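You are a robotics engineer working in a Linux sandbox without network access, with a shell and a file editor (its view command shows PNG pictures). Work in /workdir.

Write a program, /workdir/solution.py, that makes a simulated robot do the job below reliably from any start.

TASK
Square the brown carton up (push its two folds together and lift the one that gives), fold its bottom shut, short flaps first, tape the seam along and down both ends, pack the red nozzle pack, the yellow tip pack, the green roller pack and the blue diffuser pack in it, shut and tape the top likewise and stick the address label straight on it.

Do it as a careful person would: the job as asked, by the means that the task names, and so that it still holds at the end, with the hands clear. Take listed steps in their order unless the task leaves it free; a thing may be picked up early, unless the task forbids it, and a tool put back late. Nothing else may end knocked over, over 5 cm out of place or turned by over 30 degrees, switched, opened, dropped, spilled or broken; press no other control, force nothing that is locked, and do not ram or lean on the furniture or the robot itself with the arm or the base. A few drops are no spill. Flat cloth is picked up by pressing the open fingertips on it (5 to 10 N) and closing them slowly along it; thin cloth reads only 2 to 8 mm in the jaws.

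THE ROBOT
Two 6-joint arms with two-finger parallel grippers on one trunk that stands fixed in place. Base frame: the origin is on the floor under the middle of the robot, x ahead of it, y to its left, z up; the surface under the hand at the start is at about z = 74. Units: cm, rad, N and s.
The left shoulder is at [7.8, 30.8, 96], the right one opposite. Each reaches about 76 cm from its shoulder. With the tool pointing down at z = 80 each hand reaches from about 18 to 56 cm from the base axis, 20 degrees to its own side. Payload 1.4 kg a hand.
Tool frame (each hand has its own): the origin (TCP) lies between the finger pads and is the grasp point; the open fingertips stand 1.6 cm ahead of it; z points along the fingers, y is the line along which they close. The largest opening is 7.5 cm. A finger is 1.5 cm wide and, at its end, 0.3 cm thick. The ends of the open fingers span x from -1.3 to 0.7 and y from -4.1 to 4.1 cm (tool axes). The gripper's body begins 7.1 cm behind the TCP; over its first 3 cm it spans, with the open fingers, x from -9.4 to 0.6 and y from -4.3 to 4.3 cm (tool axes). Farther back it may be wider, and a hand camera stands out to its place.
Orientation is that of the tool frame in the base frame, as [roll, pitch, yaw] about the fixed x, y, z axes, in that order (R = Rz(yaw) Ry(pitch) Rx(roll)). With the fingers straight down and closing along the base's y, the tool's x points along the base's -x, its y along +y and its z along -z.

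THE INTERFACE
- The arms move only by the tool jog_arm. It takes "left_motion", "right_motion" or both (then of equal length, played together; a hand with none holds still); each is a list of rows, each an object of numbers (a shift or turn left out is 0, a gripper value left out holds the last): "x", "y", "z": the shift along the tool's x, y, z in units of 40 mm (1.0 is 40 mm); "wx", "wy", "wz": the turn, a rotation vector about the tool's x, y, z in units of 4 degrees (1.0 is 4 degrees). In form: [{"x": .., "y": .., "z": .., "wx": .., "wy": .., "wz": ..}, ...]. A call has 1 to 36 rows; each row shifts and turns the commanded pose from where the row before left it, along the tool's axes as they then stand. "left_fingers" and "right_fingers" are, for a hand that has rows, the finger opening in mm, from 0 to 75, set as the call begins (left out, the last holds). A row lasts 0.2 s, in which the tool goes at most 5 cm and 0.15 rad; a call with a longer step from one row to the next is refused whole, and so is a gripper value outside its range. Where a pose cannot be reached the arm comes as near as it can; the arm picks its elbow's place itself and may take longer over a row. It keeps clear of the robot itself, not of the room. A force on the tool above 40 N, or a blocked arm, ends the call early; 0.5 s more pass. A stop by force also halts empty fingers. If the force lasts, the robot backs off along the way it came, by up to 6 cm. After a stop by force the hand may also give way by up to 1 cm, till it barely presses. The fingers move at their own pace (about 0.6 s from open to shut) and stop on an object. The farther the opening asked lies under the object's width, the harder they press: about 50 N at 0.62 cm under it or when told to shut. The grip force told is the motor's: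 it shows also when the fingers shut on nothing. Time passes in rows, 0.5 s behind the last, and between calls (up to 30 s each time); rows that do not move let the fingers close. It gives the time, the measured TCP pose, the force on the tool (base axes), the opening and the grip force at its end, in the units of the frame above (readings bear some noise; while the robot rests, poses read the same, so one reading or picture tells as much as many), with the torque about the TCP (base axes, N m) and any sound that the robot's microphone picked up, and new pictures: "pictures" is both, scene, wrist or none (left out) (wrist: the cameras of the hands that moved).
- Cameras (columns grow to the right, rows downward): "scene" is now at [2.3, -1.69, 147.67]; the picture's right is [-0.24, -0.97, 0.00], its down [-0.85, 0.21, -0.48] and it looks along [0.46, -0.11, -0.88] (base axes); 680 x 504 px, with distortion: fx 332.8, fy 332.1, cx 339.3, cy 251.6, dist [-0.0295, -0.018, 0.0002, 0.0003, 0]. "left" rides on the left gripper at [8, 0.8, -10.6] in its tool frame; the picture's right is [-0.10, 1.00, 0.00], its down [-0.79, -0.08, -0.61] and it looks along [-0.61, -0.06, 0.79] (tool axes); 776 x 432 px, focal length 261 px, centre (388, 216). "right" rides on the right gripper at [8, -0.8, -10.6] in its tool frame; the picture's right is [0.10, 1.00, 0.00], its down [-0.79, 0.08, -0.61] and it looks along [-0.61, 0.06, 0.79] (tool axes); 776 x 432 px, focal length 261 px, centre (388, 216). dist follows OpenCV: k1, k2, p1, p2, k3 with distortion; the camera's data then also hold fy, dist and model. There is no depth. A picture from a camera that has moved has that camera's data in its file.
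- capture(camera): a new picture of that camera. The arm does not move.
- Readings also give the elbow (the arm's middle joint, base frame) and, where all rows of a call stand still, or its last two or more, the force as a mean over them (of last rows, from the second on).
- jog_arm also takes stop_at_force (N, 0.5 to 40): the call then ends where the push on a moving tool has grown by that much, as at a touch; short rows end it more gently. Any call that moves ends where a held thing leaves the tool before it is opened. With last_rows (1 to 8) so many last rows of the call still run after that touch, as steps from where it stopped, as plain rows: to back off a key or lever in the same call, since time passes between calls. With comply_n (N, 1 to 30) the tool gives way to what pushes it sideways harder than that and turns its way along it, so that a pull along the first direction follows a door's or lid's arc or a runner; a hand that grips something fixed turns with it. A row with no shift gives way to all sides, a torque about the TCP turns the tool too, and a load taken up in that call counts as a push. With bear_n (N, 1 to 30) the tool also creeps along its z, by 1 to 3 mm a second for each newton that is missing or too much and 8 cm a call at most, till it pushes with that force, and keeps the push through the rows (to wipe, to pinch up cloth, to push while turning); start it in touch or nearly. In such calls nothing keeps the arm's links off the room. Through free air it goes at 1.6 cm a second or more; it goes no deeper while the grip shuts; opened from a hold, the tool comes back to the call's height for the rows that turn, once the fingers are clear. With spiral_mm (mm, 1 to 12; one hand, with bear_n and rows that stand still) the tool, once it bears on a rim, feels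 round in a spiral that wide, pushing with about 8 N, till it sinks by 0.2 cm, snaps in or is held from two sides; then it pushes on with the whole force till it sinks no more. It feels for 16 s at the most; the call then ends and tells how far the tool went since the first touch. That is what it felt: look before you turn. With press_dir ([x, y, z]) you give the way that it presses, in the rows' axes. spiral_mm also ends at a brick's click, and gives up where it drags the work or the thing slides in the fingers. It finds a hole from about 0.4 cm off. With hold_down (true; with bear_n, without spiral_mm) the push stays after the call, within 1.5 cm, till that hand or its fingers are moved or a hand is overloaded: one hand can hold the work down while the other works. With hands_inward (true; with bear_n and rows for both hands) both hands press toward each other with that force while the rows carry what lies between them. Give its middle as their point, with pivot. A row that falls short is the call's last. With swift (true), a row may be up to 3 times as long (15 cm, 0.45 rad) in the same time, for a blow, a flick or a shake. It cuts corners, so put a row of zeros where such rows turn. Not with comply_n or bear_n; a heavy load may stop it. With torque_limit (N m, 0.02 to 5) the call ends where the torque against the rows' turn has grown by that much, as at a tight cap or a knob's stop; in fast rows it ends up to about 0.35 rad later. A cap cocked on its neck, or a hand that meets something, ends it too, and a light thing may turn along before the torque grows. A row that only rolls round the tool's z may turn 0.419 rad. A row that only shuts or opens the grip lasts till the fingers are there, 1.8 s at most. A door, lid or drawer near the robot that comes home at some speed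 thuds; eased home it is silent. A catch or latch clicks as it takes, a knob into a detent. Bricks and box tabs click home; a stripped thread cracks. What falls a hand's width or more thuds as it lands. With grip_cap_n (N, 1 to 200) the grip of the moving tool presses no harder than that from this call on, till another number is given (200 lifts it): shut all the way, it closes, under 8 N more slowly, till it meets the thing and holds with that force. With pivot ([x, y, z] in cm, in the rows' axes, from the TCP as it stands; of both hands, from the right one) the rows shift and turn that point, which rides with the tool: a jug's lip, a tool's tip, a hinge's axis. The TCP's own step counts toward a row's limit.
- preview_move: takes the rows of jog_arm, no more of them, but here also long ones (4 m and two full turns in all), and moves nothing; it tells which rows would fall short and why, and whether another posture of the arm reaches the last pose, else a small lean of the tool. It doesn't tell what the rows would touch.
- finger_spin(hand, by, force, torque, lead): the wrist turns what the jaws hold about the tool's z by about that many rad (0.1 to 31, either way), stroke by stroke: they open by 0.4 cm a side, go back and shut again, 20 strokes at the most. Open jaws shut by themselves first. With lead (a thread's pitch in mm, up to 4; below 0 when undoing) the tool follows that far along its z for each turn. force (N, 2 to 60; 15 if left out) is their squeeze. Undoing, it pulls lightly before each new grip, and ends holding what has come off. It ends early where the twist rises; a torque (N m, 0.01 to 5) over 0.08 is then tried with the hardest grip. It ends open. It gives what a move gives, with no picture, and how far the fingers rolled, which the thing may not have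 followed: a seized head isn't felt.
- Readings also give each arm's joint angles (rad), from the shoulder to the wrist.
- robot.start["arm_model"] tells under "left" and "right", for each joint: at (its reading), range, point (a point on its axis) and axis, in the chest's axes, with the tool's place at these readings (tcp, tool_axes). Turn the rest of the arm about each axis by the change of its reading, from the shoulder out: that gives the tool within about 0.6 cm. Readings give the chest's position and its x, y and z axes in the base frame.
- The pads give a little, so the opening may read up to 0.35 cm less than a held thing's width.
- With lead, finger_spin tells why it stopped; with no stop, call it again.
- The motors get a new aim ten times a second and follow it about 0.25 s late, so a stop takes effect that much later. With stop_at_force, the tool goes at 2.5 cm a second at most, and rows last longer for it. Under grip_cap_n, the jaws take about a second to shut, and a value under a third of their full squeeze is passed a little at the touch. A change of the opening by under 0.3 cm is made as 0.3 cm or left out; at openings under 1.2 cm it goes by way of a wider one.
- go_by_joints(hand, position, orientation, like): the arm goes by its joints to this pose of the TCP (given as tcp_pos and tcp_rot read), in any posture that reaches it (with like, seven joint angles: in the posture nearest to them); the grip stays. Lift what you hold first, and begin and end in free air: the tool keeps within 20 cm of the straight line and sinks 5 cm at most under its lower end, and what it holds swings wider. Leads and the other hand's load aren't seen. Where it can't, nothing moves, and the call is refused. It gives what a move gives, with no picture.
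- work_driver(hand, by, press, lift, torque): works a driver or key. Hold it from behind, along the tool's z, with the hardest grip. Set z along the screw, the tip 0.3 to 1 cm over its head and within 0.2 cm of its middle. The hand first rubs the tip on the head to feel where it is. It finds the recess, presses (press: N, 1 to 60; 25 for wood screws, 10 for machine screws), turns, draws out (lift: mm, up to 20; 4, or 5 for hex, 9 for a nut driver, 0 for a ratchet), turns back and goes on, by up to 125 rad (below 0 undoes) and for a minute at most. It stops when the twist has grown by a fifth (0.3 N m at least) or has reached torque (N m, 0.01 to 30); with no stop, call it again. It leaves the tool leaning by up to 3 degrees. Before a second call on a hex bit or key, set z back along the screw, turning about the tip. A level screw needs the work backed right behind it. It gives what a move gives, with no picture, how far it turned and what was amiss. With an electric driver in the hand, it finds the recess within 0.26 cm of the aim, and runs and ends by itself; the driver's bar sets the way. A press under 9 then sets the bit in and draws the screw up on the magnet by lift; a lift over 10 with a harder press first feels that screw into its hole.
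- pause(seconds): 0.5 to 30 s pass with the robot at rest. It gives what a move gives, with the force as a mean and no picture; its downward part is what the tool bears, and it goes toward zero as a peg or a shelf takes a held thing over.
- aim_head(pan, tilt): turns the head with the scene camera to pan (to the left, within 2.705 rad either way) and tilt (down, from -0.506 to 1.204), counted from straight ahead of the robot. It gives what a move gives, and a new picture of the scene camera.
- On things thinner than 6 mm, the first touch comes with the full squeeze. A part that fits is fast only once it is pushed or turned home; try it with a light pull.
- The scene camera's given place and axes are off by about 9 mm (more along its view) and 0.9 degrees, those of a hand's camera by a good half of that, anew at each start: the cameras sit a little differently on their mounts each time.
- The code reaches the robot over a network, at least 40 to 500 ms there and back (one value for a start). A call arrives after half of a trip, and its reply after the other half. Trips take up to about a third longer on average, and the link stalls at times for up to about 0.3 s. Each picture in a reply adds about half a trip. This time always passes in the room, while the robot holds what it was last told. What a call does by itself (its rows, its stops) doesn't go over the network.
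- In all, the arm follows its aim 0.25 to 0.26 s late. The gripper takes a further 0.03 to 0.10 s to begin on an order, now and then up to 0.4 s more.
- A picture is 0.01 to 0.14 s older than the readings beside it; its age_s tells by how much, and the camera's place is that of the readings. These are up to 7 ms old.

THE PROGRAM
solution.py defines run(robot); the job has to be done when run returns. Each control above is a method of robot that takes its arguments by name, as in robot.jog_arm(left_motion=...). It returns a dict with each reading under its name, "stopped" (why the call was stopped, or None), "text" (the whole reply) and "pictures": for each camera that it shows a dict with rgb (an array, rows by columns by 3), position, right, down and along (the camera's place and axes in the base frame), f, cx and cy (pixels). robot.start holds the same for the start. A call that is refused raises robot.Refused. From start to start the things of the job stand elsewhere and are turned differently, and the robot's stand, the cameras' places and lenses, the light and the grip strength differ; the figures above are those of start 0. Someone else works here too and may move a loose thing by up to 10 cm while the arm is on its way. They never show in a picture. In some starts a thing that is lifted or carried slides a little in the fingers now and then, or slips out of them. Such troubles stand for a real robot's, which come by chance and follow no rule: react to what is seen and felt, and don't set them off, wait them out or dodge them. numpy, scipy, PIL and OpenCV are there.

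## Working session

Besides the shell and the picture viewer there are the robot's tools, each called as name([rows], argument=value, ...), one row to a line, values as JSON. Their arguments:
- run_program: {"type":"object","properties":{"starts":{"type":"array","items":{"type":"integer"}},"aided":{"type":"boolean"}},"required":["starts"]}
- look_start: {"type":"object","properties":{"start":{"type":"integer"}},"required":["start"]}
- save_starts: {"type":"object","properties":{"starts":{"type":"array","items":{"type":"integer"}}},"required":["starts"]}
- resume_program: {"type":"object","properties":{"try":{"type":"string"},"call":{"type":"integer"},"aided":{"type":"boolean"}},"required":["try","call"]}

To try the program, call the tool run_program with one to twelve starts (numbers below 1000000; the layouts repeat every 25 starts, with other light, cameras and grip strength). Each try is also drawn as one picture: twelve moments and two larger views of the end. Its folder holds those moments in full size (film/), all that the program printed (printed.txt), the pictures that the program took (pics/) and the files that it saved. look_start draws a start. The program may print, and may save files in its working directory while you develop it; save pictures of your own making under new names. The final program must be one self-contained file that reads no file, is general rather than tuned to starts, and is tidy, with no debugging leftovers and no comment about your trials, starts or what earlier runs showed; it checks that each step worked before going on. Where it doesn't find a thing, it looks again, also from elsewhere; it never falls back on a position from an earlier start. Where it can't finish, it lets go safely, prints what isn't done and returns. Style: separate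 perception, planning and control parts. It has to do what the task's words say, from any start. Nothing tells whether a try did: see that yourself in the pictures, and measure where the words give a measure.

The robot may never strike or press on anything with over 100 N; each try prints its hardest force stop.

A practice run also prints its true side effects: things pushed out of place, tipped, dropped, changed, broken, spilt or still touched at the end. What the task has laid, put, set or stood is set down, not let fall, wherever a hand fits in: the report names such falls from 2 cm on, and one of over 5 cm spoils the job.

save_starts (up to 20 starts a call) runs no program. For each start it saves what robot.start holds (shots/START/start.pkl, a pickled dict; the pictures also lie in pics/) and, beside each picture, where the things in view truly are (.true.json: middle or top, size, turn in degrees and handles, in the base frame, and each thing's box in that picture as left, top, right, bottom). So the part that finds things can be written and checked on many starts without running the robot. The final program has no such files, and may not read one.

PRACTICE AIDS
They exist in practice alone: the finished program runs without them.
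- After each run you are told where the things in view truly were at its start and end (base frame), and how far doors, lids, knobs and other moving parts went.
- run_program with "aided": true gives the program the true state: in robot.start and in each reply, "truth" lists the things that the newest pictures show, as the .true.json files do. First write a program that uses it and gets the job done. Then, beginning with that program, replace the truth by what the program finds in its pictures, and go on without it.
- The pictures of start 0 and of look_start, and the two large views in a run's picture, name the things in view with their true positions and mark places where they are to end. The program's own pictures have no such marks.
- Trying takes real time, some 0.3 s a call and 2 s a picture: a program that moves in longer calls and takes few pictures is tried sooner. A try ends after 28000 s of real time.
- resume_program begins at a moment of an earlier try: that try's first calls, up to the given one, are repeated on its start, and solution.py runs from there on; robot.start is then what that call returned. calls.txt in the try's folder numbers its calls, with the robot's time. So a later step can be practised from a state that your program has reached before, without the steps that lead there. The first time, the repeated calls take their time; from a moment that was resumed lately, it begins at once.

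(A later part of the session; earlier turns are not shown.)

run_program(starts=[0,2,4,12,7,3], aided=true)

```text
start 0: the program ran to its end; ended at 1126 s after 506 calls; force stops 0; side effects: none; picture: runs/107_start0/film.png
truly, at the start (base frame, cm): brown carton middle [43.6, -23.1, 74.2], turned -72.0 degrees; red nozzle pack middle [43.4, -3.7, 75.5], turned 99.0 degrees; brown carton inside top [39.4, -24.6, 81.8], turned -72.0 degrees; yellow tip pack middle [39.0, 8.3, 75.4], turned -92.0 degrees; green roller pack middle [61.9, 4.9, 75.6], turned 133.0 degrees; blue diffuser pack middle [54.4, 15.4, 75.5], turned 33.0 degrees; address label middle [73.7, -6.7, 81.5], turned -87.0 degrees; brown carton left bottom flap middle [34.4, -22.5, 74.8], turned to 0.0 degrees (shut 90.0, open 0.0); brown carton front bottom flap middle [35.2, -25.9, 74.2], turned to 0.0 degrees (shut 90.0, open 0.0); brown carton left wall middle [42.5, -19.8, 74.8], turned to 2.0 degrees (shut 90.0, open 0.0); brown carton back bottom flap middle [39.9, -40.2, 75.1], turned to 0.0 degrees (shut 90.0, open 0.0); brown carton left top flap middle [50.6, -17.1, 74.8], turned to 0.0 degrees (shut 90.0, open 0.0); brown carton front top flap middle [52.0, -20.4, 74.2], turned to 0.0 degrees (shut 90.0, open 0.0); brown carton back wall middle [48.3, -37.4, 75.1], turned to 178.0 degrees (shut 90.0, open 0.0); brown carton back top flap middle [56.7, -34.6, 75.1], turned to 0.0 degrees (shut 90.0, open 0.0)
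truly, at the end (base frame, cm): brown carton middle [44.1, -15.3, 86.6], turned -32.0 degrees; red nozzle pack middle [50.9, 27.2, 75.5], turned 92.0 degrees; brown carton inside top [48.2, -8.7, 91.1], turned -32.0 degrees; yellow tip pack middle [41.0, 27.2, 75.4], turned -89.0 degrees; green roller pack middle [61.2, 27.3, 75.6], turned 131.0 degrees; blue diffuser pack middle [54.4, 15.4, 75.5], turned 33.0 degrees; address label middle [73.7, -6.7, 81.5], turned -87.0 degrees; red tape gun middle [53.6, -55.2, 76.9], turned 35.0 degrees
truly, parts that move: brown carton left bottom flap turns from 90 (shut) to 0 (open) degrees: 0 at the start, 0 to 160.3 on the way, 96.5 at the end; brown carton front bottom flap turns from 90 (shut) to 0 (open) degrees: 0 at the start, -1.7 to 90.5 on the way, 90.3 at the end; brown carton left wall turns from 90 (shut) to 0 (open) degrees: 2 at the start, 2 to 135 on the way, 87.4 at the end; brown carton back bottom flap turns from 90 (shut) to 0 (open) degrees: 0 at the start, -17.7 to 90.8 on the way, 90.5 at the end; brown carton left top flap turns from 90 (shut) to 0 (open) degrees: 0 at the start, 0 to 0 on the way, 0 at the end; brown carton front top flap turns from 90 (shut) to 0 (open) degrees: 0 at the start, -0.5 to 6.9 on the way, 0.1 at the end; brown carton back wall turns from 90 (shut) to 0 (open) degrees: 178 at the start, 45 to 178 on the way, 92.6 at the end; brown carton back top flap turns from 90 (shut) to 0 (open) degrees: 0 at the start, -1.4 to 1.8 on the way, 0.9 at the end
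FAILED taping its bottom: the tape does not cover the seam and the ends | 1126 s, 506 calls, 99 pics | ['the tape does not cover the seam and the ends @ tape < attempt', 'the tape does not cover the seam and the ends @ tape < attempt', 'the tape does not cover the seam and the ends @ tape < attempt', 'the tape does not cover the seam and the ends @ tape < attempt']

start 2: the program ran to its end; ended at 1062 s after 554 calls; force stops 0; side effects: none; picture: runs/107_start2/film.png
truly, at the start (base frame, cm): brown carton middle [45.6, -16.2, 74.2], turned -69.0 degrees; red nozzle pack middle [37.4, 7.6, 75.5], turned -107.0 degrees; brown carton inside top [41.5, -17.8, 81.8], turned -69.0 degrees; yellow tip pack middle [46.6, 3.6, 75.4], turned 39.0 degrees; green roller pack middle [45.5, 16.4, 75.6], turned -167.0 degrees; blue diffuser pack middle [56.9, 10.3, 75.5], turned -8.0 degrees; address label middle [67.9, 3.1, 81.5], turned -77.0 degrees; brown carton left bottom flap middle [36.4, -16.0, 74.8], turned to 0.0 degrees (shut 90.0, open 0.0); brown carton front bottom flap middle [37.4, -19.4, 74.2], turned to 0.0 degrees (shut 90.0, open 0.0); brown carton left wall middle [44.3, -12.9, 74.8], turned to 2.0 degrees (shut 90.0, open 0.0); brown carton back bottom flap middle [42.8, -33.4, 75.1], turned to 0.0 degrees (shut 90.0, open 0.0); brown carton back wall middle [51.1, -30.1, 75.1], turned to 178.0 degrees (shut 90.0, open 0.0); brown carton left top flap middle [52.3, -9.8, 74.8], turned to 0.0 degrees (shut 90.0, open 0.0); brown carton front top flap middle [53.9, -13.0, 74.2], turned to 0.0 degrees (shut 90.0, open 0.0); brown carton back top flap middle [59.4, -26.9, 75.1], turned to 0.0 degrees (shut 90.0, open 0.0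)
truly, at the end (base frame, cm): brown carton middle [39.8, -13.2, 86.6], turned -32.0 degrees; red nozzle pack middle [41.2, 37.2, 75.5], turned -86.0 degrees; brown carton inside top [43.8, -6.6, 91.1], turned -32.0 degrees; yellow tip pack middle [47.7, 28.1, 75.4], turned -45.0 degrees; green roller pack middle [50.9, 38.2, 75.6], turned 93.0 degrees; blue diffuser pack middle [35.6, 28.2, 75.5], turned -42.0 degrees; address label middle [67.9, 3.1, 81.5], turned -77.0 degrees; red tape gun middle [52.0, -57.0, 76.9], turned 19.0 degrees
truly, parts that move: brown carton left bottom flap turns from 90 (shut) to 0 (open) degrees: 0 at the start, 0 to 159.9 on the way, 97 at the end; brown carton front bottom flap turns from 90 (shut) to 0 (open) degrees: 0 at the start, -2.8 to 90.5 on the way, 90.4 at the end; brown carton left wall turns from 90 (shut) to 0 (open) degrees: 2 at the start, 2 to 135 on the way, 87.4 at the end; brown carton back bottom flap turns from 90 (shut) to 0 (open) degrees: 0 at the start, -17.1 to 90.6 on the way, 90.5 at the end; brown carton back wall turns from 90 (shut) to 0 (open) degrees: 178 at the start, 45 to 178 on the way, 92.6 at the end; brown carton left top flap turns from 90 (shut) to 0 (open) degrees: 0 at the start, 0 to 0 on the way, -0 at the end; brown carton front top flap turns from 90 (shut) to 0 (open) degrees: 0 at the start, -0.2 to 2.8 on the way, 0.8 at the end; brown carton back top flap turns from 90 (shut) to 0 (open) degrees: 0 at the start, -1 to 2.2 on the way, 0.4 at the end
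FAILED taping its bottom: the tape does not cover the seam and the ends | 1062 s, 554 calls, 100 pics | ['a flap does not fold @ fold_flap < fold_long_flaps', 'the tape does not cover the seam and the ends @ tape < attempt', 'the tape does not cover the seam and the ends @ tape < attempt', 'the tape does not cover the seam and the ends @ tape < attempt', 'the tape does not cover the seam and the ends @ tape < attempt']

start 4: the program ran to its end; ended at 1034 s after 513 calls; force stops 0; side effects: none; picture: runs/107_start4/film.png
truly, at the start (base frame, cm): brown carton middle [41.4, -6.8, 74.2], turned -93.0 degrees; red nozzle pack middle [61.3, -0.6, 75.5], turned 33.0 degrees; brown carton inside top [36.9, -6.6, 81.8], turned -93.0 degrees; yellow tip pack middle [41.9, 13.9, 75.4], turned -52.0 degrees; green roller pack middle [30.9, 11.7, 75.6], turned 7.0 degrees; blue diffuser pack middle [47.0, 24.9, 75.5], turned -159.0 degrees; address label middle [59.0, 13.0, 81.5], turned -90.0 degrees; brown carton back bottom flap middle [31.8, -21.4, 75.1], turned to 0.0 degrees (shut 90.0, open 0.0); brown carton front bottom flap middle [32.5, -6.4, 74.2], turned to 0.0 degrees (shut 90.0, open 0.0); brown carton left bottom flap middle [33.1, -2.9, 74.8], turned to 0.0 degrees (shut 90.0, open 0.0); brown carton back wall middle [40.7, -21.8, 75.1], turned to 178.0 degrees (shut 90.0, open 0.0); brown carton left wall middle [41.6, -3.3, 74.8], turned to 2.0 degrees (shut 90.0, open 0.0); brown carton back top flap middle [49.6, -22.2, 75.1], turned to 0.0 degrees (shut 90.0, open 0.0); brown carton front top flap middle [50.3, -7.2, 74.2], turned to 0.0 degrees (shut 90.0, open 0.0); brown carton left top flap middle [50.0, -3.7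, 74.8], turned to 0.0 degrees (shut 90.0, open 0.0); label feeder middle [61.6, 13.0, 77.7], turned -90.0 degrees
truly, at the end (base frame, cm): brown carton middle [49.3, -4.7, 79.2], turned -90.0 degrees; red nozzle pack middle [39.5, -3.5, 76.1], turned -88.0 degrees; yellow tip pack middle [45.2, -11.1, 76.1], turned 99.0 degrees; blue diffuser pack middle [46.5, 15.3, 77.6], turned -49.0 degrees; address label middle [58.8, 13.4, 81.5], turned -100.0 degrees; red tape gun middle [44.7, -55.4, 76.9], turned 24.0 degrees; brown carton right top flap middle [41.6, -16.3, 87.7], turned to -1.4 degrees (shut 90.0, open 0.0); brown carton right wall middle [41.5, -16.2, 79.2], turned to 87.4 degrees (shut 90.0, open 0.0)
truly, parts that move: brown carton back bottom flap turns from 90 (shut) to 0 (open) degrees: 0 at the start, -14.6 to 90.5 on the way, 90.2 at the end; brown carton front bottom flap turns from 90 (shut) to 0 (open) degrees: 0 at the start, -1.5 to 90.5 on the way, 90.2 at the end; brown carton left bottom flap turns from 90 (shut) to 0 (open) degrees: 0 at the start, 0 to 165.9 on the way, 89.9 at the end; brown carton back wall turns from 90 (shut) to 0 (open) degrees: 178 at the start, 45 to 178 on the way, 92.6 at the end; brown carton left wall turns from 90 (shut) to 0 (open) degrees: 2 at the start, 2 to 135 on the way, 87.4 at the end; brown carton back top flap turns from 90 (shut) to 0 (open) degrees: 0 at the start, -3.4 to 4.5 on the way, 0.3 at the end; brown carton front top flap turns from 90 (shut) to 0 (open) degrees: 0 at the start, -1.1 to 5 on the way, 0.2 at the end; brown carton left top flap turns from 90 (shut) to 0 (open) degrees: 0 at the start, -0.3 to 0 on the way, -0.3 at the end
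FAILED packing the blue pack: the blue pack has moved | 1034 s, 513 calls, 127 pics | ['a move was stopped: stopped in row 3 (right hand): the held thing left the tool; the commanded pose is now the measured one @ send < <genexpr>', 'a fingertip does not get down to the table @ open_out < square_up', 'the tape does not cover the seam and the ends @ tape < attempt', 'the red pack has moved @ see_pack_below < take_pack', 'a move was stopped: stopped in row 5 (left hand): the held thing left the tool; the commanded pose is now the measured one @ send < <genexpr>', 'the blue pack has moved @ see_pack_below < take_pack', 'the blue pack has moved @ see_pack_below < take_pack', 'the blue pack has moved @ see_pack_below < take_pack']

start 12: the program ran to its end; ended at 1180 s after 475 calls; force stops 0; side effects: none; picture: runs/107_start12/film.png
truly, at the start (base frame, cm): brown carton middle [51.0, -14.9, 74.2], turned -57.0 degrees; red nozzle pack middle [40.6, 9.5, 75.5], turned -18.0 degrees; brown carton inside top [47.2, -17.3, 81.8], turned -57.0 degrees; yellow tip pack middle [44.2, 27.4, 75.4], turned 108.0 degrees; green roller pack middle [53.9, 24.8, 75.6], turned 6.0 degrees; blue diffuser pack middle [53.6, 9.7, 75.5], turned 81.0 degrees; address label middle [74.3, 3.9, 81.5], turned -77.0 degrees; brown carton left bottom flap middle [42.0, -16.5, 74.8], turned to 0.0 degrees (shut 90.0, open 0.0); brown carton front bottom flap middle [43.5, -19.7, 74.2], turned to 0.0 degrees (shut 90.0, open 0.0); brown carton left wall middle [49.1, -12.0, 74.8], turned to 2.0 degrees (shut 90.0, open 0.0); brown carton left top flap middle [56.3, -7.4, 74.8], turned to 0.0 degrees (shut 90.0, open 0.0); brown carton front top flap middle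 [58.5, -10.1, 74.2], turned to 0.0 degrees (shut 90.0, open 0.0); brown carton back bottom flap middle [51.6, -32.3, 75.1], turned to 0.0 degrees (shut 90.0, open 0.0); brown carton back wall middle [59.1, -27.6, 75.1], turned to 178.0 degrees (shut 90.0, open 0.0); brown carton back top flap middle [66.6, -22.8, 75.1], turned to 0.0 degrees (shut 90.0, open 0.0)
truly, at the end (base frame, cm): brown carton middle [43.0, -9.8, 86.6], turned -37.0 degrees; red nozzle pack middle [63.4, 32.7, 75.5], turned -4.0 degrees; yellow tip pack middle [44.2, 27.4, 75.4], turned 108.0 degrees; green roller pack middle [53.9, 24.8, 75.6], turned 6.0 degrees; blue diffuser pack middle [62.7, 19.9, 75.5], turned 177.0 degrees; address label middle [74.3, 3.9, 81.5], turned -77.0 degrees; red tape gun middle [49.0, -54.4, 76.9], turned 46.0 degrees
truly, parts that move: brown carton left bottom flap turns from 90 (shut) to 0 (open) degrees: 0 at the start, 0 to 160.1 on the way, 89.6 at the end; brown carton front bottom flap turns from 90 (shut) to 0 (open) degrees: 0 at the start, 0 to 90.5 on the way, 42.5 at the end; brown carton left wall turns from 90 (shut) to 0 (open) degrees: 2 at the start, 2 to 135 on the way, 91.8 at the end; brown carton left top flap turns from 90 (shut) to 0 (open) degrees: 0 at the start, 0 to 0 on the way, -0 at the end; brown carton front top flap turns from 90 (shut) to 0 (open) degrees: 0 at the start, -5.5 to 7.8 on the way, -0.6 at the end; brown carton back bottom flap turns from 90 (shut) to 0 (open) degrees: 0 at the start, -16.6 to 35.2 on the way, 10 at the end; brown carton back wall turns from 90 (shut) to 0 (open) degrees: 178 at the start, 45 to 178 on the way, 88.7 at the end; brown carton back top flap turns from 90 (shut) to 0 (open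) degrees: 0 at the start, -0.4 to 6.8 on the way, 0.7 at the end
FAILED taping its bottom: the tape does not stick to the far end | 1180 s, 475 calls, 86 pics | ['the tape does not stick to the far end @ tape_first_end < tape', 'the tape does not stick to the far end @ tape_first_end < tape', 'the tape does not stick to the far end @ tape_first_end < tape', 'the tape does not stick to the far end @ tape_first_end < tape', 'a move was stopped: stopped in row 9 (left hand): the held thing left the tool; the commanded pose is now the measured one @ send < <genexpr>']

start 7: the program ran to its end; ended at 1200 s after 477 calls; force stops 0; side effects: none; picture: runs/107_start7/film.png
truly, at the start (base frame, cm): brown carton middle [47.1, -26.2, 74.2], turned -11.0 degrees; red nozzle pack middle [39.2, -2.4, 75.5], turned -101.0 degrees; brown carton inside top [46.3, -30.6, 81.8], turned -11.0 degrees; yellow tip pack middle [36.7, 19.0, 75.4], turned 133.0 degrees; green roller pack middle [51.5, 20.7, 75.6], turned 102.0 degrees; blue diffuser pack middle [46.3, 9.3, 75.5], turned 16.0 degrees; address label middle [61.9, 1.8, 81.5], turned -108.0 degrees; brown carton left wall middle [43.6, -25.6, 74.8], turned to 2.0 degrees (shut 90.0, open 0.0); brown carton left top flap middle [45.2, -17.2, 74.8], turned to 0.0 degrees (shut 90.0, open 0.0); brown carton left bottom flap middle [42.1, -33.9, 74.8], turned to 0.0 degrees (shut 90.0, open 0.0); brown carton front top flap middle [48.7, -17.5, 74.2], turned to 0.0 degrees (shut 90.0, open 0.0); brown carton front bottom flap middle [45.5, -35.0, 74.2], turned to 0.0 degrees (shut 90.0, open 0.0); brown carton back wall middle [61.8, -29.0, 75.1], turned to 178.0 degrees (shut 90.0, open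 0.0); brown carton back top flap middle [63.5, -20.2, 75.1], turned to 0.0 degrees (shut 90.0, open 0.0); brown carton back bottom flap middle [60.2, -37.7, 75.1], turned to 0.0 degrees (shut 90.0, open 0.0); brown carton right top flap middle [66.8, -21.3, 74.4], turned to -0.0 degrees (shut 90.0, open 0.0)
truly, at the end (base frame, cm): brown carton middle [47.5, -1.1, 79.2], turned -28.0 degrees; blue diffuser pack middle [45.1, -3.9, 76.0], turned -28.0 degrees; address label middle [43.8, -8.1, 84.5], turned -120.0 degrees
truly, parts that move: brown carton left wall turns from 90 (shut) to 0 (open) degrees: 2 at the start, 2 to 135 on the way, 88.5 at the end; brown carton left top flap turns from 90 (shut) to 0 (open) degrees: 0 at the start, -0.3 to 159.2 on the way, 95.2 at the end; brown carton left bottom flap turns from 90 (shut) to 0 (open) degrees: 0 at the start, 0 to 160.1 on the way, 89.7 at the end; brown carton front top flap turns from 90 (shut) to 0 (open) degrees: 0 at the start, -12.5 to 90.5 on the way, 90.4 at the end; brown carton front bottom flap turns from 90 (shut) to 0 (open) degrees: 0 at the start, -1.9 to 90.5 on the way, 90 at the end; brown carton back wall turns from 90 (shut) to 0 (open) degrees: 178 at the start, 45 to 178 on the way, 91.5 at the end; brown carton back top flap turns from 90 (shut) to 0 (open) degrees: 0 at the start, -30.3 to 90.4 on the way, 90.2 at the end; brown carton back bottom flap turns from 90 (shut) to 0 (open) degrees: 0 at the start, -23.3 to 90.5 on the way, 90 at the end
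DONE | 1199 s, 477 calls, 88 pics | ['the carton has moved @ approach < tuck_short_flaps']

start 3: the program ran to its end; ended at 1322 s after 522 calls; force stops 0; side effects: none; picture: runs/107_start3/film.png
truly, at the start (base frame, cm): brown carton middle [38.7, -19.5, 74.2], turned -80.0 degrees; red nozzle pack middle [55.0, -3.6, 75.5], turned 16.0 degrees; brown carton inside top [34.3, -20.3, 81.8], turned -80.0 degrees; yellow tip pack middle [34.5, -1.4, 75.4], turned 147.0 degrees; green roller pack middle [42.4, -2.2, 75.6], turned 8.0 degrees; blue diffuser pack middle [45.7, 17.2, 75.5], turned 76.0 degrees; address label middle [66.6, 5.0, 81.5], turned -67.0 degrees; brown carton left wall middle [38.0, -16.0, 74.8], turned to 2.0 degrees (shut 90.0, open 0.0); brown carton left bottom flap middle [29.7, -17.6, 74.8], turned to 0.0 degrees (shut 90.0, open 0.0); brown carton front bottom flap middle [29.9, -21.1, 74.2], turned to 0.0 degrees (shut 90.0, open 0.0); brown carton left top flap middle [46.4, -14.5, 74.8], turned to 0.0 degrees (shut 90.0, open 0.0); brown carton front top flap middle [47.4, -17.9, 74.2], turned to 0.0 degrees (shut 90.0, open 0.0); brown carton back wall middle [41.4, -34.2, 75.1], turned to 178.0 degrees (shut 90.0, open 0.0); brown carton back bottom flap middle [32.6, -35.8, 75.1], turned to 0.0 degrees (shut 90.0, open 0.0); brown carton back top flap middle [50.1, -32.6, 75.1], turned to 0.0 degrees (shut 90.0, open 0.0)
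truly, at the end (base frame, cm): brown carton middle [50.6, -18.2, 79.2], turned -49.0 degrees; blue diffuser pack middle [48.0, -20.2, 76.0], turned -48.0 degrees; address label middle [45.2, -23.4, 84.6], turned -138.0 degrees; brown carton back wall middle [39.3, -28.6, 79.2], turned to 91.8 degrees (shut 90.0, open 0.0); brown carton back top flap middle [42.2, -26.1, 84.3], turned to 90.1 degrees (shut 90.0, open 0.0); brown carton right top flap middle [49.7, -29.0, 83.9], turned to 90.5 degrees (shut 90.0, open 0.0); brown carton left top flap middle [40.2, -17.7, 83.5], turned to 96.4 degrees (shut 90.0, open 0.0); brown carton right wall middle [52.3, -31.9, 79.2], turned to 88.2 degrees (shut 90.0, open 0.0); brown carton front top flap middle [47.7, -20.7, 84.3], turned to 90.4 degrees (shut 90.0, open 0.0); brown carton left wall middle [37.6, -14.9, 79.2], turned to 88.2 degrees (shut 90.0, open 0.0); brown carton left bottom flap middle [40.2, -17.8, 74.5], turned to 89.7 degrees (shut 90.0, open 0.0)
truly, parts that move: brown carton left wall turns from 90 (shut) to 0 (open) degrees: 2 at the start, 2 to 135 on the way, 88.2 at the end; brown carton left bottom flap turns from 90 (shut) to 0 (open) degrees: 0 at the start, 0 to 162.6 on the way, 89.7 at the end; brown carton front bottom flap turns from 90 (shut) to 0 (open) degrees: 0 at the start, -1.7 to 90.5 on the way, 90 at the end; brown carton left top flap turns from 90 (shut) to 0 (open) degrees: 0 at the start, 0 to 160.7 on the way, 96.4 at the end; brown carton front top flap turns from 90 (shut) to 0 (open) degrees: 0 at the start, -16.8 to 90.5 on the way, 90.4 at the end; brown carton back wall turns from 90 (shut) to 0 (open) degrees: 178 at the start, 45 to 178 on the way, 91.8 at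 the end; brown carton back bottom flap turns from 90 (shut) to 0 (open) degrees: 0 at the start, -17.8 to 90.6 on the way, 90 at the end; brown carton back top flap turns from 90 (shut) to 0 (open) degrees: 0 at the start, -24.8 to 90.4 on the way, 90.1 at the end
DONE | 1321 s, 522 calls, 95 pics | ['the green pack has moved @ see_pack_below < take_pack']
```

View /workdir/runs/107_start7/film.png

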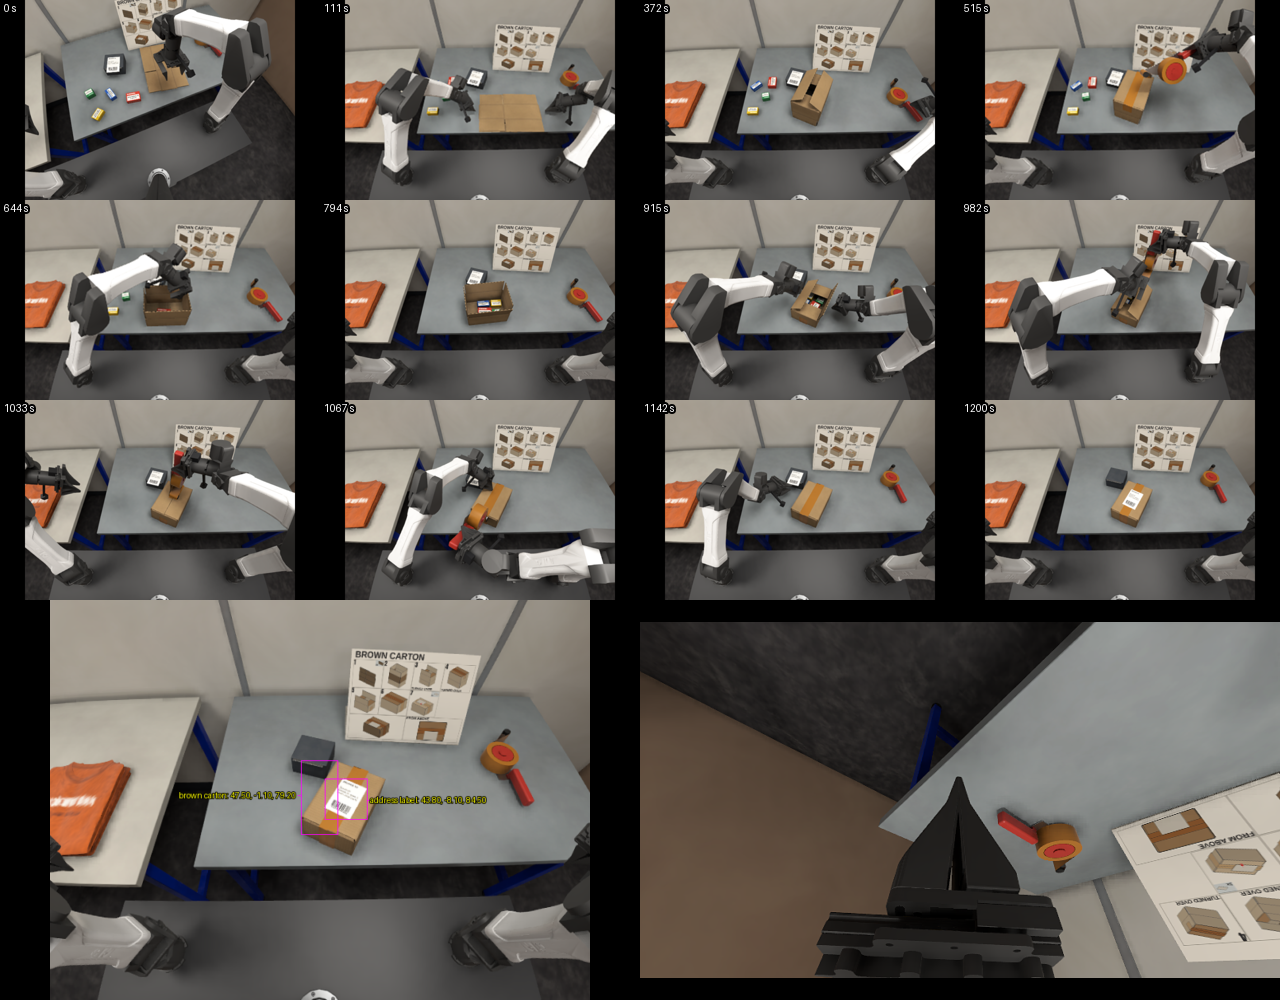

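View /workdir/runs/107_start0/film.png

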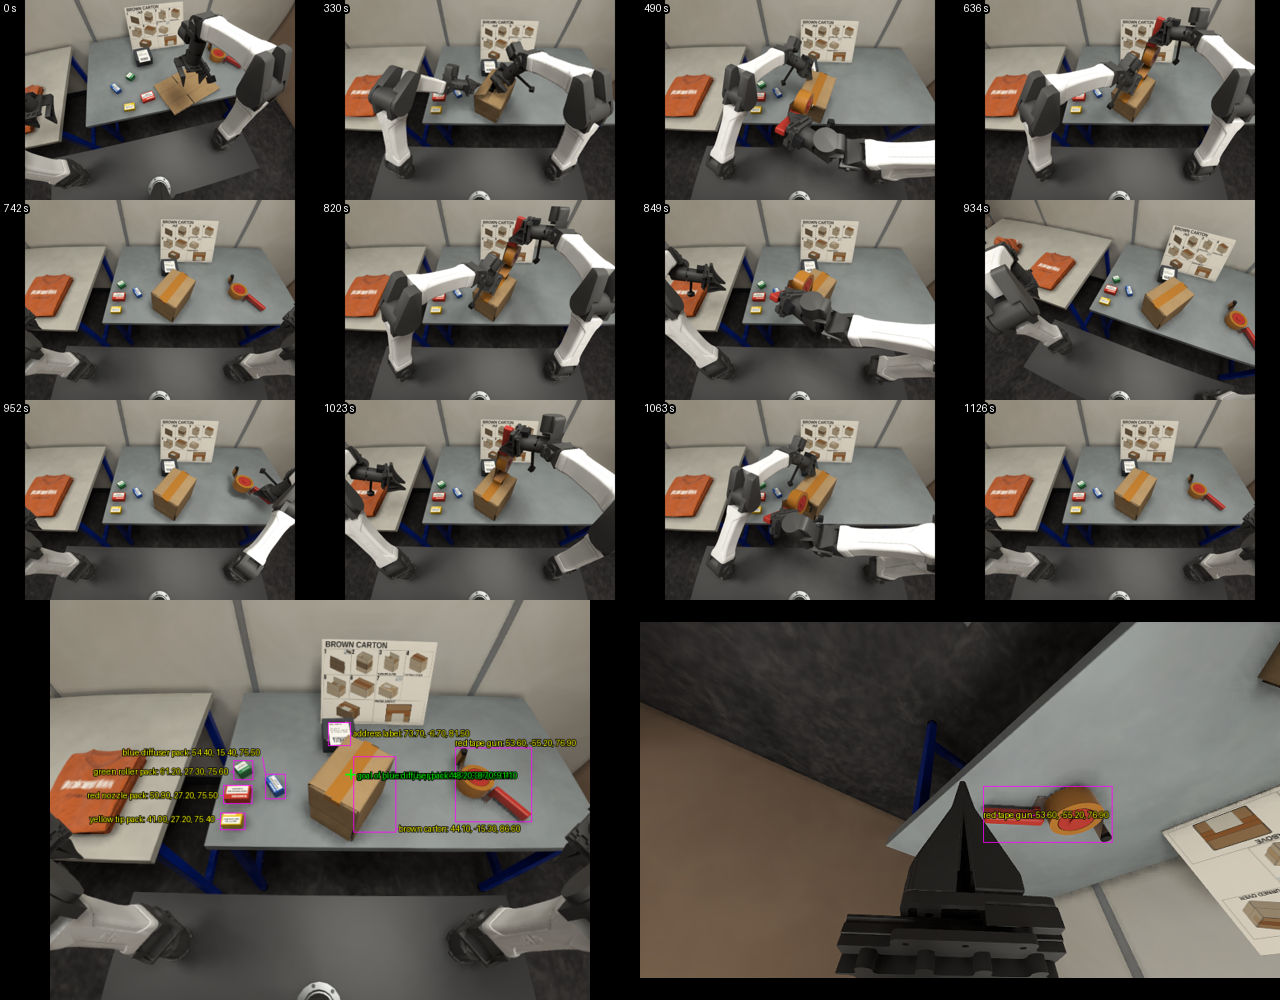

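```bash
cd /workdir && cp -r src src_bak9 && grep -n "def \|^[A-Z_]* = " src/e_job.py | head -120; ls runs/107_start0 runs/107_start0/film
```

```text
6:    def __init__(self, arms, box):
10:    def gun(self):
15:    def place(self):
18:    def correct(self, offset):
22:    def go(self, along, height, lean, force=(0.0, 0.0), learn=(0.6, 0.0, 0.0)):
31:    def __init__(self, robot):
40:    def park(self, *sides):
43:    def look_round(self):
55:    def see_things(self):
64:    def see_carton(self, form=None, near=None):
73:    def approach(self, goals, fingers=None):
83:    def free_hands(self, tries=3):
105:    def attempt(self, step, *arguments, tries=4):
119:    def drag(self, frames, presses, force):
124:        def hands(frame, before, offsets):
136:    def see_pack_below(self, side, name):
143:    def take_pack(self, side, name, pick):
165:    def put_pack(self, place):
174:    def clear_away(self, needed):
179:        def in_the_way(name):
184:        def moves(names):
209:    def pull_pack(self, name, frames, presses):
225:    def square_up(self):
236:    def make_room(self, bother):
250:    def see_tube(self):
259:    def open_out(self):
264:        def hands(gap, left_height, right_height):
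268:        def tips():
271:        def apart():
291:    def bend_again(self):
299:    def bend_over(self, carton, braced, giving, start):
301:        def hands(angle, radius=SHORT_WALL, effort=1.0):
315:    def carry_tube(self, way):
330:    def true_up(self):
335:        def hands(frame, *state):
343:    def squeeze_along(self, frames, holds, easing=()):
347:        def hands(frame, gap, effort=0.0):
358:    def shift_box(self, goal, distance=2.0, angle=6.0):
369:    def roll_box(self, plan, roll, form, face, behind=0.0):
388:    def roll_squeezed(self, grip, ahead, *outcome):
392:        def plan():
399:    def stand_bottom_up(self):
404:    def lay_over(self):
407:    def stand_upright(self):
412:    def taping_place(self, top):
415:    def fold(self, top):
420:    def fold_short_flaps(self, top):
436:    def spread_long_flaps(self, top):
444:    def tuck_short_flaps(self, top):
449:        def hands(angles, efforts=0.0, back=0.0):
452:        def felt():
473:    def fold_long_flaps(self, top):
480:    def fold_flap(self, top, flap, opposite):
504:    def see_gun(self):
508:    def reach_for_gun(self, over, opening):
517:    def tow_gun(self, frames, tow):
534:    def take_gun(self):
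549:    def put_gun(self):
559:    def lift_left_hand(self):
562:    def see_shut_box(self, top):
570:    def tape(self, top):
598:    def hold_flaps(self, top):
608:    def tape_first_end(self, roller, top):
627:    def tape_seam(self, roller, top):
632:        def roll(*steps):
662:    def tape_second_end(self, roller, top):
685:    def return_gun(self):
698:    def pack(self, name):
710:    def lower_pack(self, way):
724:    def stick_label(self):
757:    def steps(self):
774:def run(robot):
runs/107_start0:
calls.txt
film
film.png
log.pkl
pics
printed.txt
solution.py
states.pkl
trace.txt

runs/107_start0/film:
00_0s.png
01_330s.png
02_490s.png
03_636s.png
04_742s.png
05_820s.png
06_849s.png
07_934s.png
08_952s.png
09_1023s.png
10_1063s.png
11_1126s.png
```

```bash
cd /workdir && sed -n 1,30p src/e_job.py && sed -n 500,697p src/e_job.py
```

```text
class Roller:
    """Leads the roller of the gun in the right hand round the box; places are in the box's frame."""

    def __init__(self, arms, box):
        self.arms, self.box = arms, box
        self.roller, self.drift = GUN_ROLLER.copy(), np.zeros(3)

    def gun(self):
        p, R = self.arms.pose("right")
        R = R @ GUN_GRASP.R.T
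        return Pose(p + R @ (self.roller - GUN_ROLLER - GUN_GRASP.p), R)

    def place(self):
        return self.box.R.T @ (spot(self.gun(), *GUN_ROLLER) - self.box.p)

    def correct(self, offset):
        """Takes note that the roller truly lies that far from where it was thought to be."""
        self.roller = self.roller + self.gun().R.T @ self.box.R @ offset

    def go(self, along, height, lean, force=(0.0, 0.0), learn=(0.6, 0.0, 0.0)):
        goal = vec(0.0, along, height)
        self.arms.move({"right": taping_pose(self.box, goal + self.drift, lean, self.roller, force)}, step=0.7, turn=4.0)
        self.drift = np.clip(self.drift + vec(*learn) * (goal - self.place()), -3.0, 3.0)


class Job:
    """The steps of the job. Each starts from what is seen, checks its outcome and may be tried again."""

        expect(folded, "a flap does not fold")

    # --- The tape ---

    def see_gun(self):
        found = self.eyes.find({"gun": lambda view: find_gun(view, self.bench.table)})
        self.bench.gun = on_table(*expect(found, "the tape gun is not found")["gun"])

    def reach_for_gun(self, over, opening):
        """Brings the open right hand over the gun, and makes sure that the gun has stayed where it was."""
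        bench = self.bench
        self.arms.travel({"left": PARKED["left"], "right": over}, bench.blocks())
        self.arms.settle({"right": over}, {"right": opening})
        view = self.eyes.scene()
        fit = fit_outline(view, view.evidence("gun"), gun_shape, [(*bench.gun.p[:2], yaw_of(bench.gun.R))], (0.5, 0.5, 3.0))
        expect(fit.misfit < 0.25 and alike(on_table(*fit.values), bench.gun, 2.0, 15.0), "the tape gun has moved")

    def tow_gun(self, frames, tow):
        arms = self.arms
        self.reach_for_gun(towing_pose(frames[0], tow, HOVER), 6.0)
        arms.move({"right": arms.lagging("right", towing_pose(frames[0], tow))}, step=1.2)
        arms.grip("right", 0.0)
        held = abs(arms.opening("right") - 2.6) < 0.8
        if held:
            arms.move({"right": [towing_pose(frame, tow) for frame in frames]}, step=1.0)
            arms.settle({"right": towing_pose(frames[-1], tow)}, tolerance=0.5)
            self.bench.gun = frames[-1]
        arms.move({"right": arms.pose("right")})
        arms.grip("right", 5.0)
        arms.move({"right": shifted(arms.aim["right"], UP * HOVER)}, step=1.6)
        expect(held, "the gun's handle is not in the jaws")
        self.park()
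        self.see_gun()

    def take_gun(self):
        arms, bench = self.arms, self.bench
        for _ in range(3):
            if gun_fitness(bench.gun, bench.blocks("gun")) < 0.02:
                self.tow_gun(*expect(plan_tow_ready(bench.gun, bench.blocks("gun"), bench.table), "the tape gun is out of reach"))
        self.reach_for_gun(gun_grasp_pose(bench.gun, 7.0), 6.0)
        arms.move({"right": arms.lagging("right", gun_grasp_pose(bench.gun))}, step=1.4)
        arms.grip("right", 0.0)
        if abs(arms.opening("right") - 2.6) > 0.6:
            arms.grip("right", 6.0)
            arms.move({"right": gun_grasp_pose(bench.gun, 7.0)}, step=1.5)
            raise Trouble("the gun's handle is not in the jaws")
        self.gun_rest, bench.gun, arms.load["right"] = bench.gun, None, GUN_IN_HAND
        arms.move({"right": carrying(gun_grasp_pose(self.gun_rest, 8.0))}, step=1.3)

    def put_gun(self):
        arms = self.arms
        high, low, down = (carrying(gun_grasp_pose(self.gun_rest, height)) for height in (8.0, 2.5, 0.0))
        arms.travel({"right": high}, self.bench.blocks())
        arms.move({"right": low}, step=1.5)
        arms.move({"right": [down, gun_grasp_pose(self.gun_rest, -0.3)]}, step=0.5)
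        self.bench.gun, self.gun_rest = self.gun_rest, None
        arms.let_go("right", 6.0)
        arms.move({"right": shifted(arms.aim["right"], UP * 7.0)}, step=2.0)

    def lift_left_hand(self):
        self.arms.move({"left": [self.arms.pose("left"), shifted(self.arms.pose("left"), vec(0, 2.0, 4.5))]}, step=1.3)

    def see_shut_box(self, top):
        """The box with its flaps down, as a view and a frame; the frame stays as it was if the box is not clearly seen."""
        view, bench = self.eyes.scene(), self.bench
        fit = find_carton(view, bench.table, shut_form(top), bench.carton)
        if trusted(fit) and alike(on_table(*fit.values), bench.carton, 5.0, 15.0):
            bench.carton = on_table(*fit.values)
        return view, bench.carton

    def tape(self, top):
        arms, bench = self.arms, self.bench
        self.fold_long_flaps(top)
        self.shift_box(self.taping_place(top), 2.5, 7.0)
        self.take_gun()
        self.see_carton()
        roller = Roller(arms, bench.carton)
        along, height, lean = LINING_UP
        arms.travel({"right": taping_pose(roller.box, (0, along, top + height), lean, force=(0, 0))}, bench.blocks())
        roller.go(along, top + height, lean, learn=(0.7, 0.7, 0.7))
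        fit = find_roller(self.eyes.scene(), roller.gun())
        expect(fit.seen > 0.5 and norm(fit.values[:2]) < 4.0, "the gun does not sit right in the hand")
        roller.correct(roller.box.R.T @ vec(*fit.values[:2], 0))
        self.unfolded = list(LONG_FLAPS)
        self.hold_flaps(top)
        roller.box = self.see_shut_box(top)[1]
        self.tape_first_end(roller, top)
        self.unfolded = []
        self.tape_seam(roller, top)
        unbroken = self.tape_second_end(roller, top)
        self.lift_left_hand()
        self.park("left")
        self.put_gun()
        self.park()
        seam, end = taped_share(*self.see_shut_box(top), top)
        expect(unbroken and seam > 0.8 and end >= 3.0, "the tape does not cover the seam and the ends")
        bench.form = shut_form(top)

    def hold_flaps(self, top):
        """Presses both long flaps down with the open left hand."""
        arms, box, hinge = self.arms, self.bench.carton, top + FLAPS[-1].rise
        self.approach({"left": straddle_pose(box, hinge + 9.0)}, {"left": FULL_OPENING})
        arms.move({"left": arms.lagging("left", straddle_pose(box, hinge + 4.5))})
        for height, force in ((3.0, 6.0), (1.5, 13.0), (0.3, 18.0)):
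            arms.move({"left": straddle_pose(box, hinge + height, force)}, step=0.8)
        expect(arms.point("left")[2] < TABLE + hinge + 1.8, "the long flaps do not go down")
        arms.grip("left", 4.0)

    def tape_first_end(self, roller, top):
        """Sets the tape on the far end and rolls it up to the edge; where it is not heard to unwind, the roller is set anew."""
        start = top - TAPE_DOWN[top] + 0.6
        for aside in (0.0, 1.2, -2.4):
            roller.correct(AHEAD * aside)
            for _ in range(2):
                roller.go(-WALL - 2.0, start, -10, learn=(0.7, 0.6, 0.6))
            self.arms.heard = ""
            for _ in range(2):
                roller.go(-WALL, start, -10, (6.0, 0.0))
                roller.correct(LEFT * (-WALL - roller.place()[1]))
            for height in np.linspace(start, top - 0.5, 4)[1:]:
                roller.go(-WALL, height, -10, (6.0, 0.0))
            roller.go(-WALL - 1.0, top - 0.5, -10)
            if "rip" in self.arms.heard:
                break
        expect("rip" in self.arms.heard, "the tape does not stick to the far end")
        self.arms.heard = ""

    def tape_seam(self, roller, top):
        arms, bench = self.arms, self.bench
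        blocks = bench.blocks("carton") + [box_block(roller.box, top)]
        level = top + ROLLER_RADIUS

        def roll(*steps):
            """Rolls on, and then looks how far the roller is off its course."""
            for along, lean in steps:
                roller.go(along, level, lean, (0.0, -6.0), learn=(0.6, 0.4, 0.0))
                roller.correct(UP * 0.7 * (level - roller.place()[2]))
            fit = find_roller_end(self.eyes.scene(), roller.box, roller.place())
            if fit.seen > 0.7:
                roller.correct(fit.values * (0.8, 0.5, 0.0))

        for along in (-10.6, -9.8, -9.0):
            roller.go(roller.place()[1], level + 1.7, -10, learn=(0.6, 0.0, 0.6))
            for _ in range(2):
                roller.go(along, level + 1.7, -10, learn=(0.6, 0.6, 0.6))
            roller.go(along, level, -10, (0.0, -6.0))
            if roller.place()[2] > top + 0.2:
                break
        roll((-9.3, -9), (-7.8, -7))
        roll((-6.0, -4), (-4.0, 0))
        self.lift_left_hand()
        arms.travel({"left": Pose(vec(42.0, 38.0, 98.0), pointing(55, -70))}, bench.blocks())
        roll((-2.0, 7))
        roll((0.0, 15), (1.8, 24))
        roll((4.0, 35), (6.0, 44), (7.5, 52))
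        pose = expect(plan_hold_down(roller.box, top, bench.fixtures()), "the box cannot be held down")
        arms.travel({"left": shifted(pose, UP * 3.0)}, blocks, keep=2.0)
        for force in (6.0, 11.0, 16.0):
            arms.move({"left": bearing("left", pose, (spot(pose, *TIP), -UP * force))})
        for along in (9.0, 10.3):
            roller.go(along, level, 52, (0.0, -6.0), learn=(0.6, 0.4, 0.0))

    def tape_second_end(self, roller, top):
        """Rolls the tape down the near end and tips the gun till its blade cuts. Returns whether the strip was whole till then."""
        start, end = top - 1.4, top - TAPE_DOWN[top]
        for along, height in ((10.6, top + 2.2), (WALL + 1.5, top + 2.0), (WALL + 1.5, start)):
            roller.go(along, height, 52, learn=(0.6, 0.3, 0.6))
        for _ in range(3):
            roller.go(WALL + 1.2, start, 52, learn=(0.6, 0.3, 0.6))
            roller.go(WALL, start, 52, (-5.5, 0.0))
            before, roller.box = roller.box, self.see_shut_box(top)[1]
            if abs((spot(before, 0, WALL, 0) - roller.box.p) @ roller.box.R @ AHEAD) < 0.7:
                break
        roller.correct(LEFT * np.clip(WALL - roller.place()[1], -2.0, 2.0))
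        unbroken = "snap" not in self.arms.heard
        for height in np.linspace(start, end, 4)[1:]:
            roller.go(WALL, height, 52, (-5.5, 0.0), learn=(0.6, 0.0, 0.4))
        self.arms.heard = ""
        for lean in (42, 34, 27, 20, 14):
            roller.go(WALL, end, lean, (-4.5, 0.0))
            if "snap" in self.arms.heard:
                break
        roller.go(WALL + 3.5, end + 0.6, lean)
        return unbroken

    def return_gun(self):
        bench = self.bench
        for _ in range(3):
            if alike(bench.gun, self.gun_home, 2.0, 12.0):
                return
            frames, tow = expect(plan_tow_home(bench.gun, self.gun_home, bench.blocks("gun"), bench.table), "the gun cannot be put back")
            if alike(bench.gun, frames[-1], 1.2, 5.0):
                break
            self.tow_gun(frames, tow)
        expect(alike(bench.gun, self.gun_home, 4.5, 27.0), "the gun is not back in its place")

    # --- Packing and labelling ---
```

```bash
cd /workdir && grep -n "tape\|Tape\|TAPE\|roller\|ROLLER\|gun\|GUN" src/c_poses.py src/b_perception.py src/a_geometry.py | head -70
```

```text
src/c_poses.py:395:# --- The tape gun ---
src/c_poses.py:397:GUN_GRASP = Pose(vec(-5.8, -1.75, -0.8), pointing(-12, 180))
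src/c_poses.py:398:GUN_MIDDLE, GUN_WEIGHT = vec(2.2, -1.0, 0.0), 5.0
src/c_poses.py:399:GUN_BALLS = np.array([(3.75 + 3 * cos(a), 0.85 + 3 * sin(a), 0, 3.0) for a in range(0, 360, 60)] + [(11.5, -2.8, 0, 2.8)]
src/c_poses.py:401:GUN_IN_HAND = np.column_stack([(GUN_BALLS[:, :3] - GUN_GRASP.p) @ GUN_GRASP.R, GUN_BALLS[:, 3]])
src/c_poses.py:402:WALL = HALF_LENGTH + ROLLER_RADIUS
src/c_poses.py:404:# How far down the ends the roller goes, by the box's height; the second strip stops short of the first.
src/c_poses.py:405:TAPE_DOWN = {BOTTOM_UP: 5.2, UPRIGHT: 4.5}
src/c_poses.py:407:# Where the roller waits behind the box to be looked at: along the seam, above the box's top, and the gun's lean.
src/c_poses.py:411:def gun_grasp_pose(gun, height=0.0):
src/c_poses.py:412:    return Pose(spot(gun, *(GUN_GRASP.p + UP * (GUN_HEIGHT + height))), gun.R @ GUN_GRASP.R)
src/c_poses.py:416:    """The command under which the right hand stands at a pose with the gun's weight in it."""
src/c_poses.py:417:    return bearing("right", pose, (spot(pose, *(GUN_MIDDLE - GUN_GRASP.p) @ GUN_GRASP.R), UP * GUN_WEIGHT))
src/c_poses.py:420:def gun_fitness(gun, blocks):
src/c_poses.py:421:    """Above zero where the gun lies so that it can be taken up for taping."""
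src/c_poses.py:422:    return fitness("right", [gun_grasp_pose(gun, height) for height in (0.0, 8.0)], hand_balls("right", 6.0), blocks)
src/c_poses.py:425:# How the end of the handle is held to tow the gun over the table; as the jaws shut, they turn the gun by skew.
src/c_poses.py:430:def towing_pose(gun, tow, height=0.0):
src/c_poses.py:431:    return placing(spot(gun, *TOW_POINT) + UP * (1.8 + height), gun.R @ pointing(tow.pitch, 0, tow.lean))
src/c_poses.py:439:def gun_sweep(start, goal):
src/c_poses.py:440:    """The gun's frames on a way along which its roll runs straight."""
src/c_poses.py:441:    ends = [Pose(spot(frame, *GUN_ROLL), frame.R) for frame in (start, goal)]
src/c_poses.py:442:    return [Pose(spot(frame, *-GUN_ROLL), frame.R) for frame in sweep(*ends)]
src/c_poses.py:445:def plan_tow(gun, places, suits, cost, blocks, table):
src/c_poses.py:446:    """The frames and the hold by which the gun is towed to the cheapest of the places that suits; None if none does."""
src/c_poses.py:451:    starts = {tow: turned_about(gun, TOW_POINT, tow.skew) for tow in tows}
src/c_poses.py:453:    room = min(2.0, *(gap_between(part, blocks) for part in gun_blocks(gun)))
src/c_poses.py:464:        parts = [part for frame in gun_sweep(starts[tow], place)[1:] for part in gun_blocks(frame)]
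src/c_poses.py:469:    return place and (gun_sweep(starts[tow_to(place)], place), tow_to(place))
src/c_poses.py:472:def plan_tow_ready(gun, blocks, table):
src/c_poses.py:473:    """A short tow to where the gun can be taken up."""
src/c_poses.py:474:    places = [shifted(turned_about(gun, GUN_ROLL, turn), vec(x, y, 0)) for x in range(-24, 13, 3) for y in range(-18, 19, 3)
src/c_poses.py:476:    return plan_tow(gun, places, lambda place: gun_fitness(place, blocks) - 0.07,
src/c_poses.py:477:                    lambda place: 0.004 * norm(spot(place, *GUN_ROLL) - spot(gun, *GUN_ROLL)) + 0.0012 * angle_between(place.R, gun.R), blocks, table)
src/c_poses.py:480:def plan_tow_home(gun, home, blocks, table):
src/c_poses.py:481:    """A tow back to where the gun was found, as closely as the arm can."""
src/c_poses.py:483:    return plan_tow(gun, places, lambda place: 0.1, lambda place: 0.02 * norm(place.p - home.p) + 0.003 * angle_between(place.R, home.R), blocks, table)
src/c_poses.py:486:def taping_pose(box, at, lean, roller=GUN_ROLLER, force=None):
src/c_poses.py:487:    """The right hand when the roller is at a point of the box's frame and the gun's handle leans ahead of it by an angle."""
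src/c_poses.py:492:    pose = Pose(point + R @ (GUN_GRASP.p - roller), R @ GUN_GRASP.R)
src/c_poses.py:495:    return bearing("right", pose, (point + R @ (GUN_MIDDLE - roller), UP * GUN_WEIGHT), (point, box.R @ vec(0, *force)))
src/c_poses.py:499:    """Some poses of the right hand along the tape's course: before the left hand lets go of the flaps, and after it."""
src/c_poses.py:506:    """A pose of the shut left hand on the taped box that keeps farthest from the gun at the second end."""
src/c_poses.py:507:    gun_hand = np.vstack([hand_balls("right", 2.6), GUN_IN_HAND])
src/c_poses.py:508:    gun_arm = np.vstack([arm_balls("right", pose, gun_hand) for pose in taping_course(box, top)[1]])
src/c_poses.py:512:        apart = ball_clearance(arm_balls("left", pose, hand_balls("left", 0.0)), gun_arm) if margin > 0.03 else 0.0
src/c_poses.py:521:    """Where and how the box stands while its long flaps are folded and it is taped."""
src/c_poses.py:522:    gun_hand = np.vstack([hand_balls("right", 2.6), GUN_IN_HAND])
src/c_poses.py:529:            margin = min(margin, (clearance(arm_balls("right", pose, gun_hand), blocks) - 1.0) / 15)
src/b_perception.py:11:           "blue": (100, 155, 0.28), "gun": (-72, 15, 0.36), "tape": (-72, -40, 0.6)}
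src/b_perception.py:237:def gun_shape(values):
src/b_perception.py:239:    parts = cylinder(GUN_ROLL, ROLL_RADIUS, TAPE_WIDTH / 2), corners(GUN_HANDLE)
src/b_perception.py:240:    return [spot(frame, 0, 0, GUN_HEIGHT) + part @ frame.R.T for part in parts]
src/b_perception.py:310:def find_gun(view, table):
src/b_perception.py:311:    middles = [p for p in view.patches(filled_in(view.coloured("tape") > 0.5), TABLE + GUN_HEIGHT, 60, 250) if within(table, p)]
src/b_perception.py:312:    return search(view, view.evidence("gun"), gun_shape, middles[:3], range(-180, 180, 8))
src/b_perception.py:361:    evidence[cv2.dilate(view.coloured("tape").astype(np.float32), np.ones((3, 3))) > 0.9] = 0.0
src/b_perception.py:384:def find_roller(view, gun):
src/b_perception.py:385:    """The gun in the hand, near a pose; the first two values tell how far its roller is off along x and y."""
src/b_perception.py:386:    strip = np.vstack([cylinder(GUN_ROLLER, ROLLER_RADIUS, TAPE_WIDTH / 2), [(7.5, -2.2, z) for z in (-2.4, 2.4)]])
src/b_perception.py:387:    parts = strip, cylinder(GUN_ROLL, ROLL_RADIUS, TAPE_WIDTH / 2), corners(GUN_HANDLE)
src/b_perception.py:390:        turned = rot_x(values[2]) @ rot_y(values[3]) @ gun.R
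src/b_perception.py:391:        return [spot(gun, *GUN_ROLLER) + vec(*values[:2], 0) + (part - GUN_ROLLER) @ turned.T for part in parts]
src/b_perception.py:394:    return fit_outline(view, view.evidence("gun"), shape, guesses, (0.8, 0.8, 3.0, 3.0), 1.5)
src/b_perception.py:397:def find_roller_end(view, box, place):
src/b_perception.py:398:    """The roller on the box's top, near a place in the box's frame, by its black end; the values tell how far it is off."""
src/b_perception.py:408:    """What the top of a box shows: its "open" inside, a "taped" seam or "plain" card."""
src/b_perception.py:414:    return "taped" if np.sort(strips[3:-3])[-3] > 1.3 * np.median(strips) else "plain"
src/b_perception.py:417:def taped_share(view, box, top):
src/b_perception.py:418:    """How much of the seam shows tape on both of its sides, and how far (cm) the tape runs down the end that faces the robot."""
```

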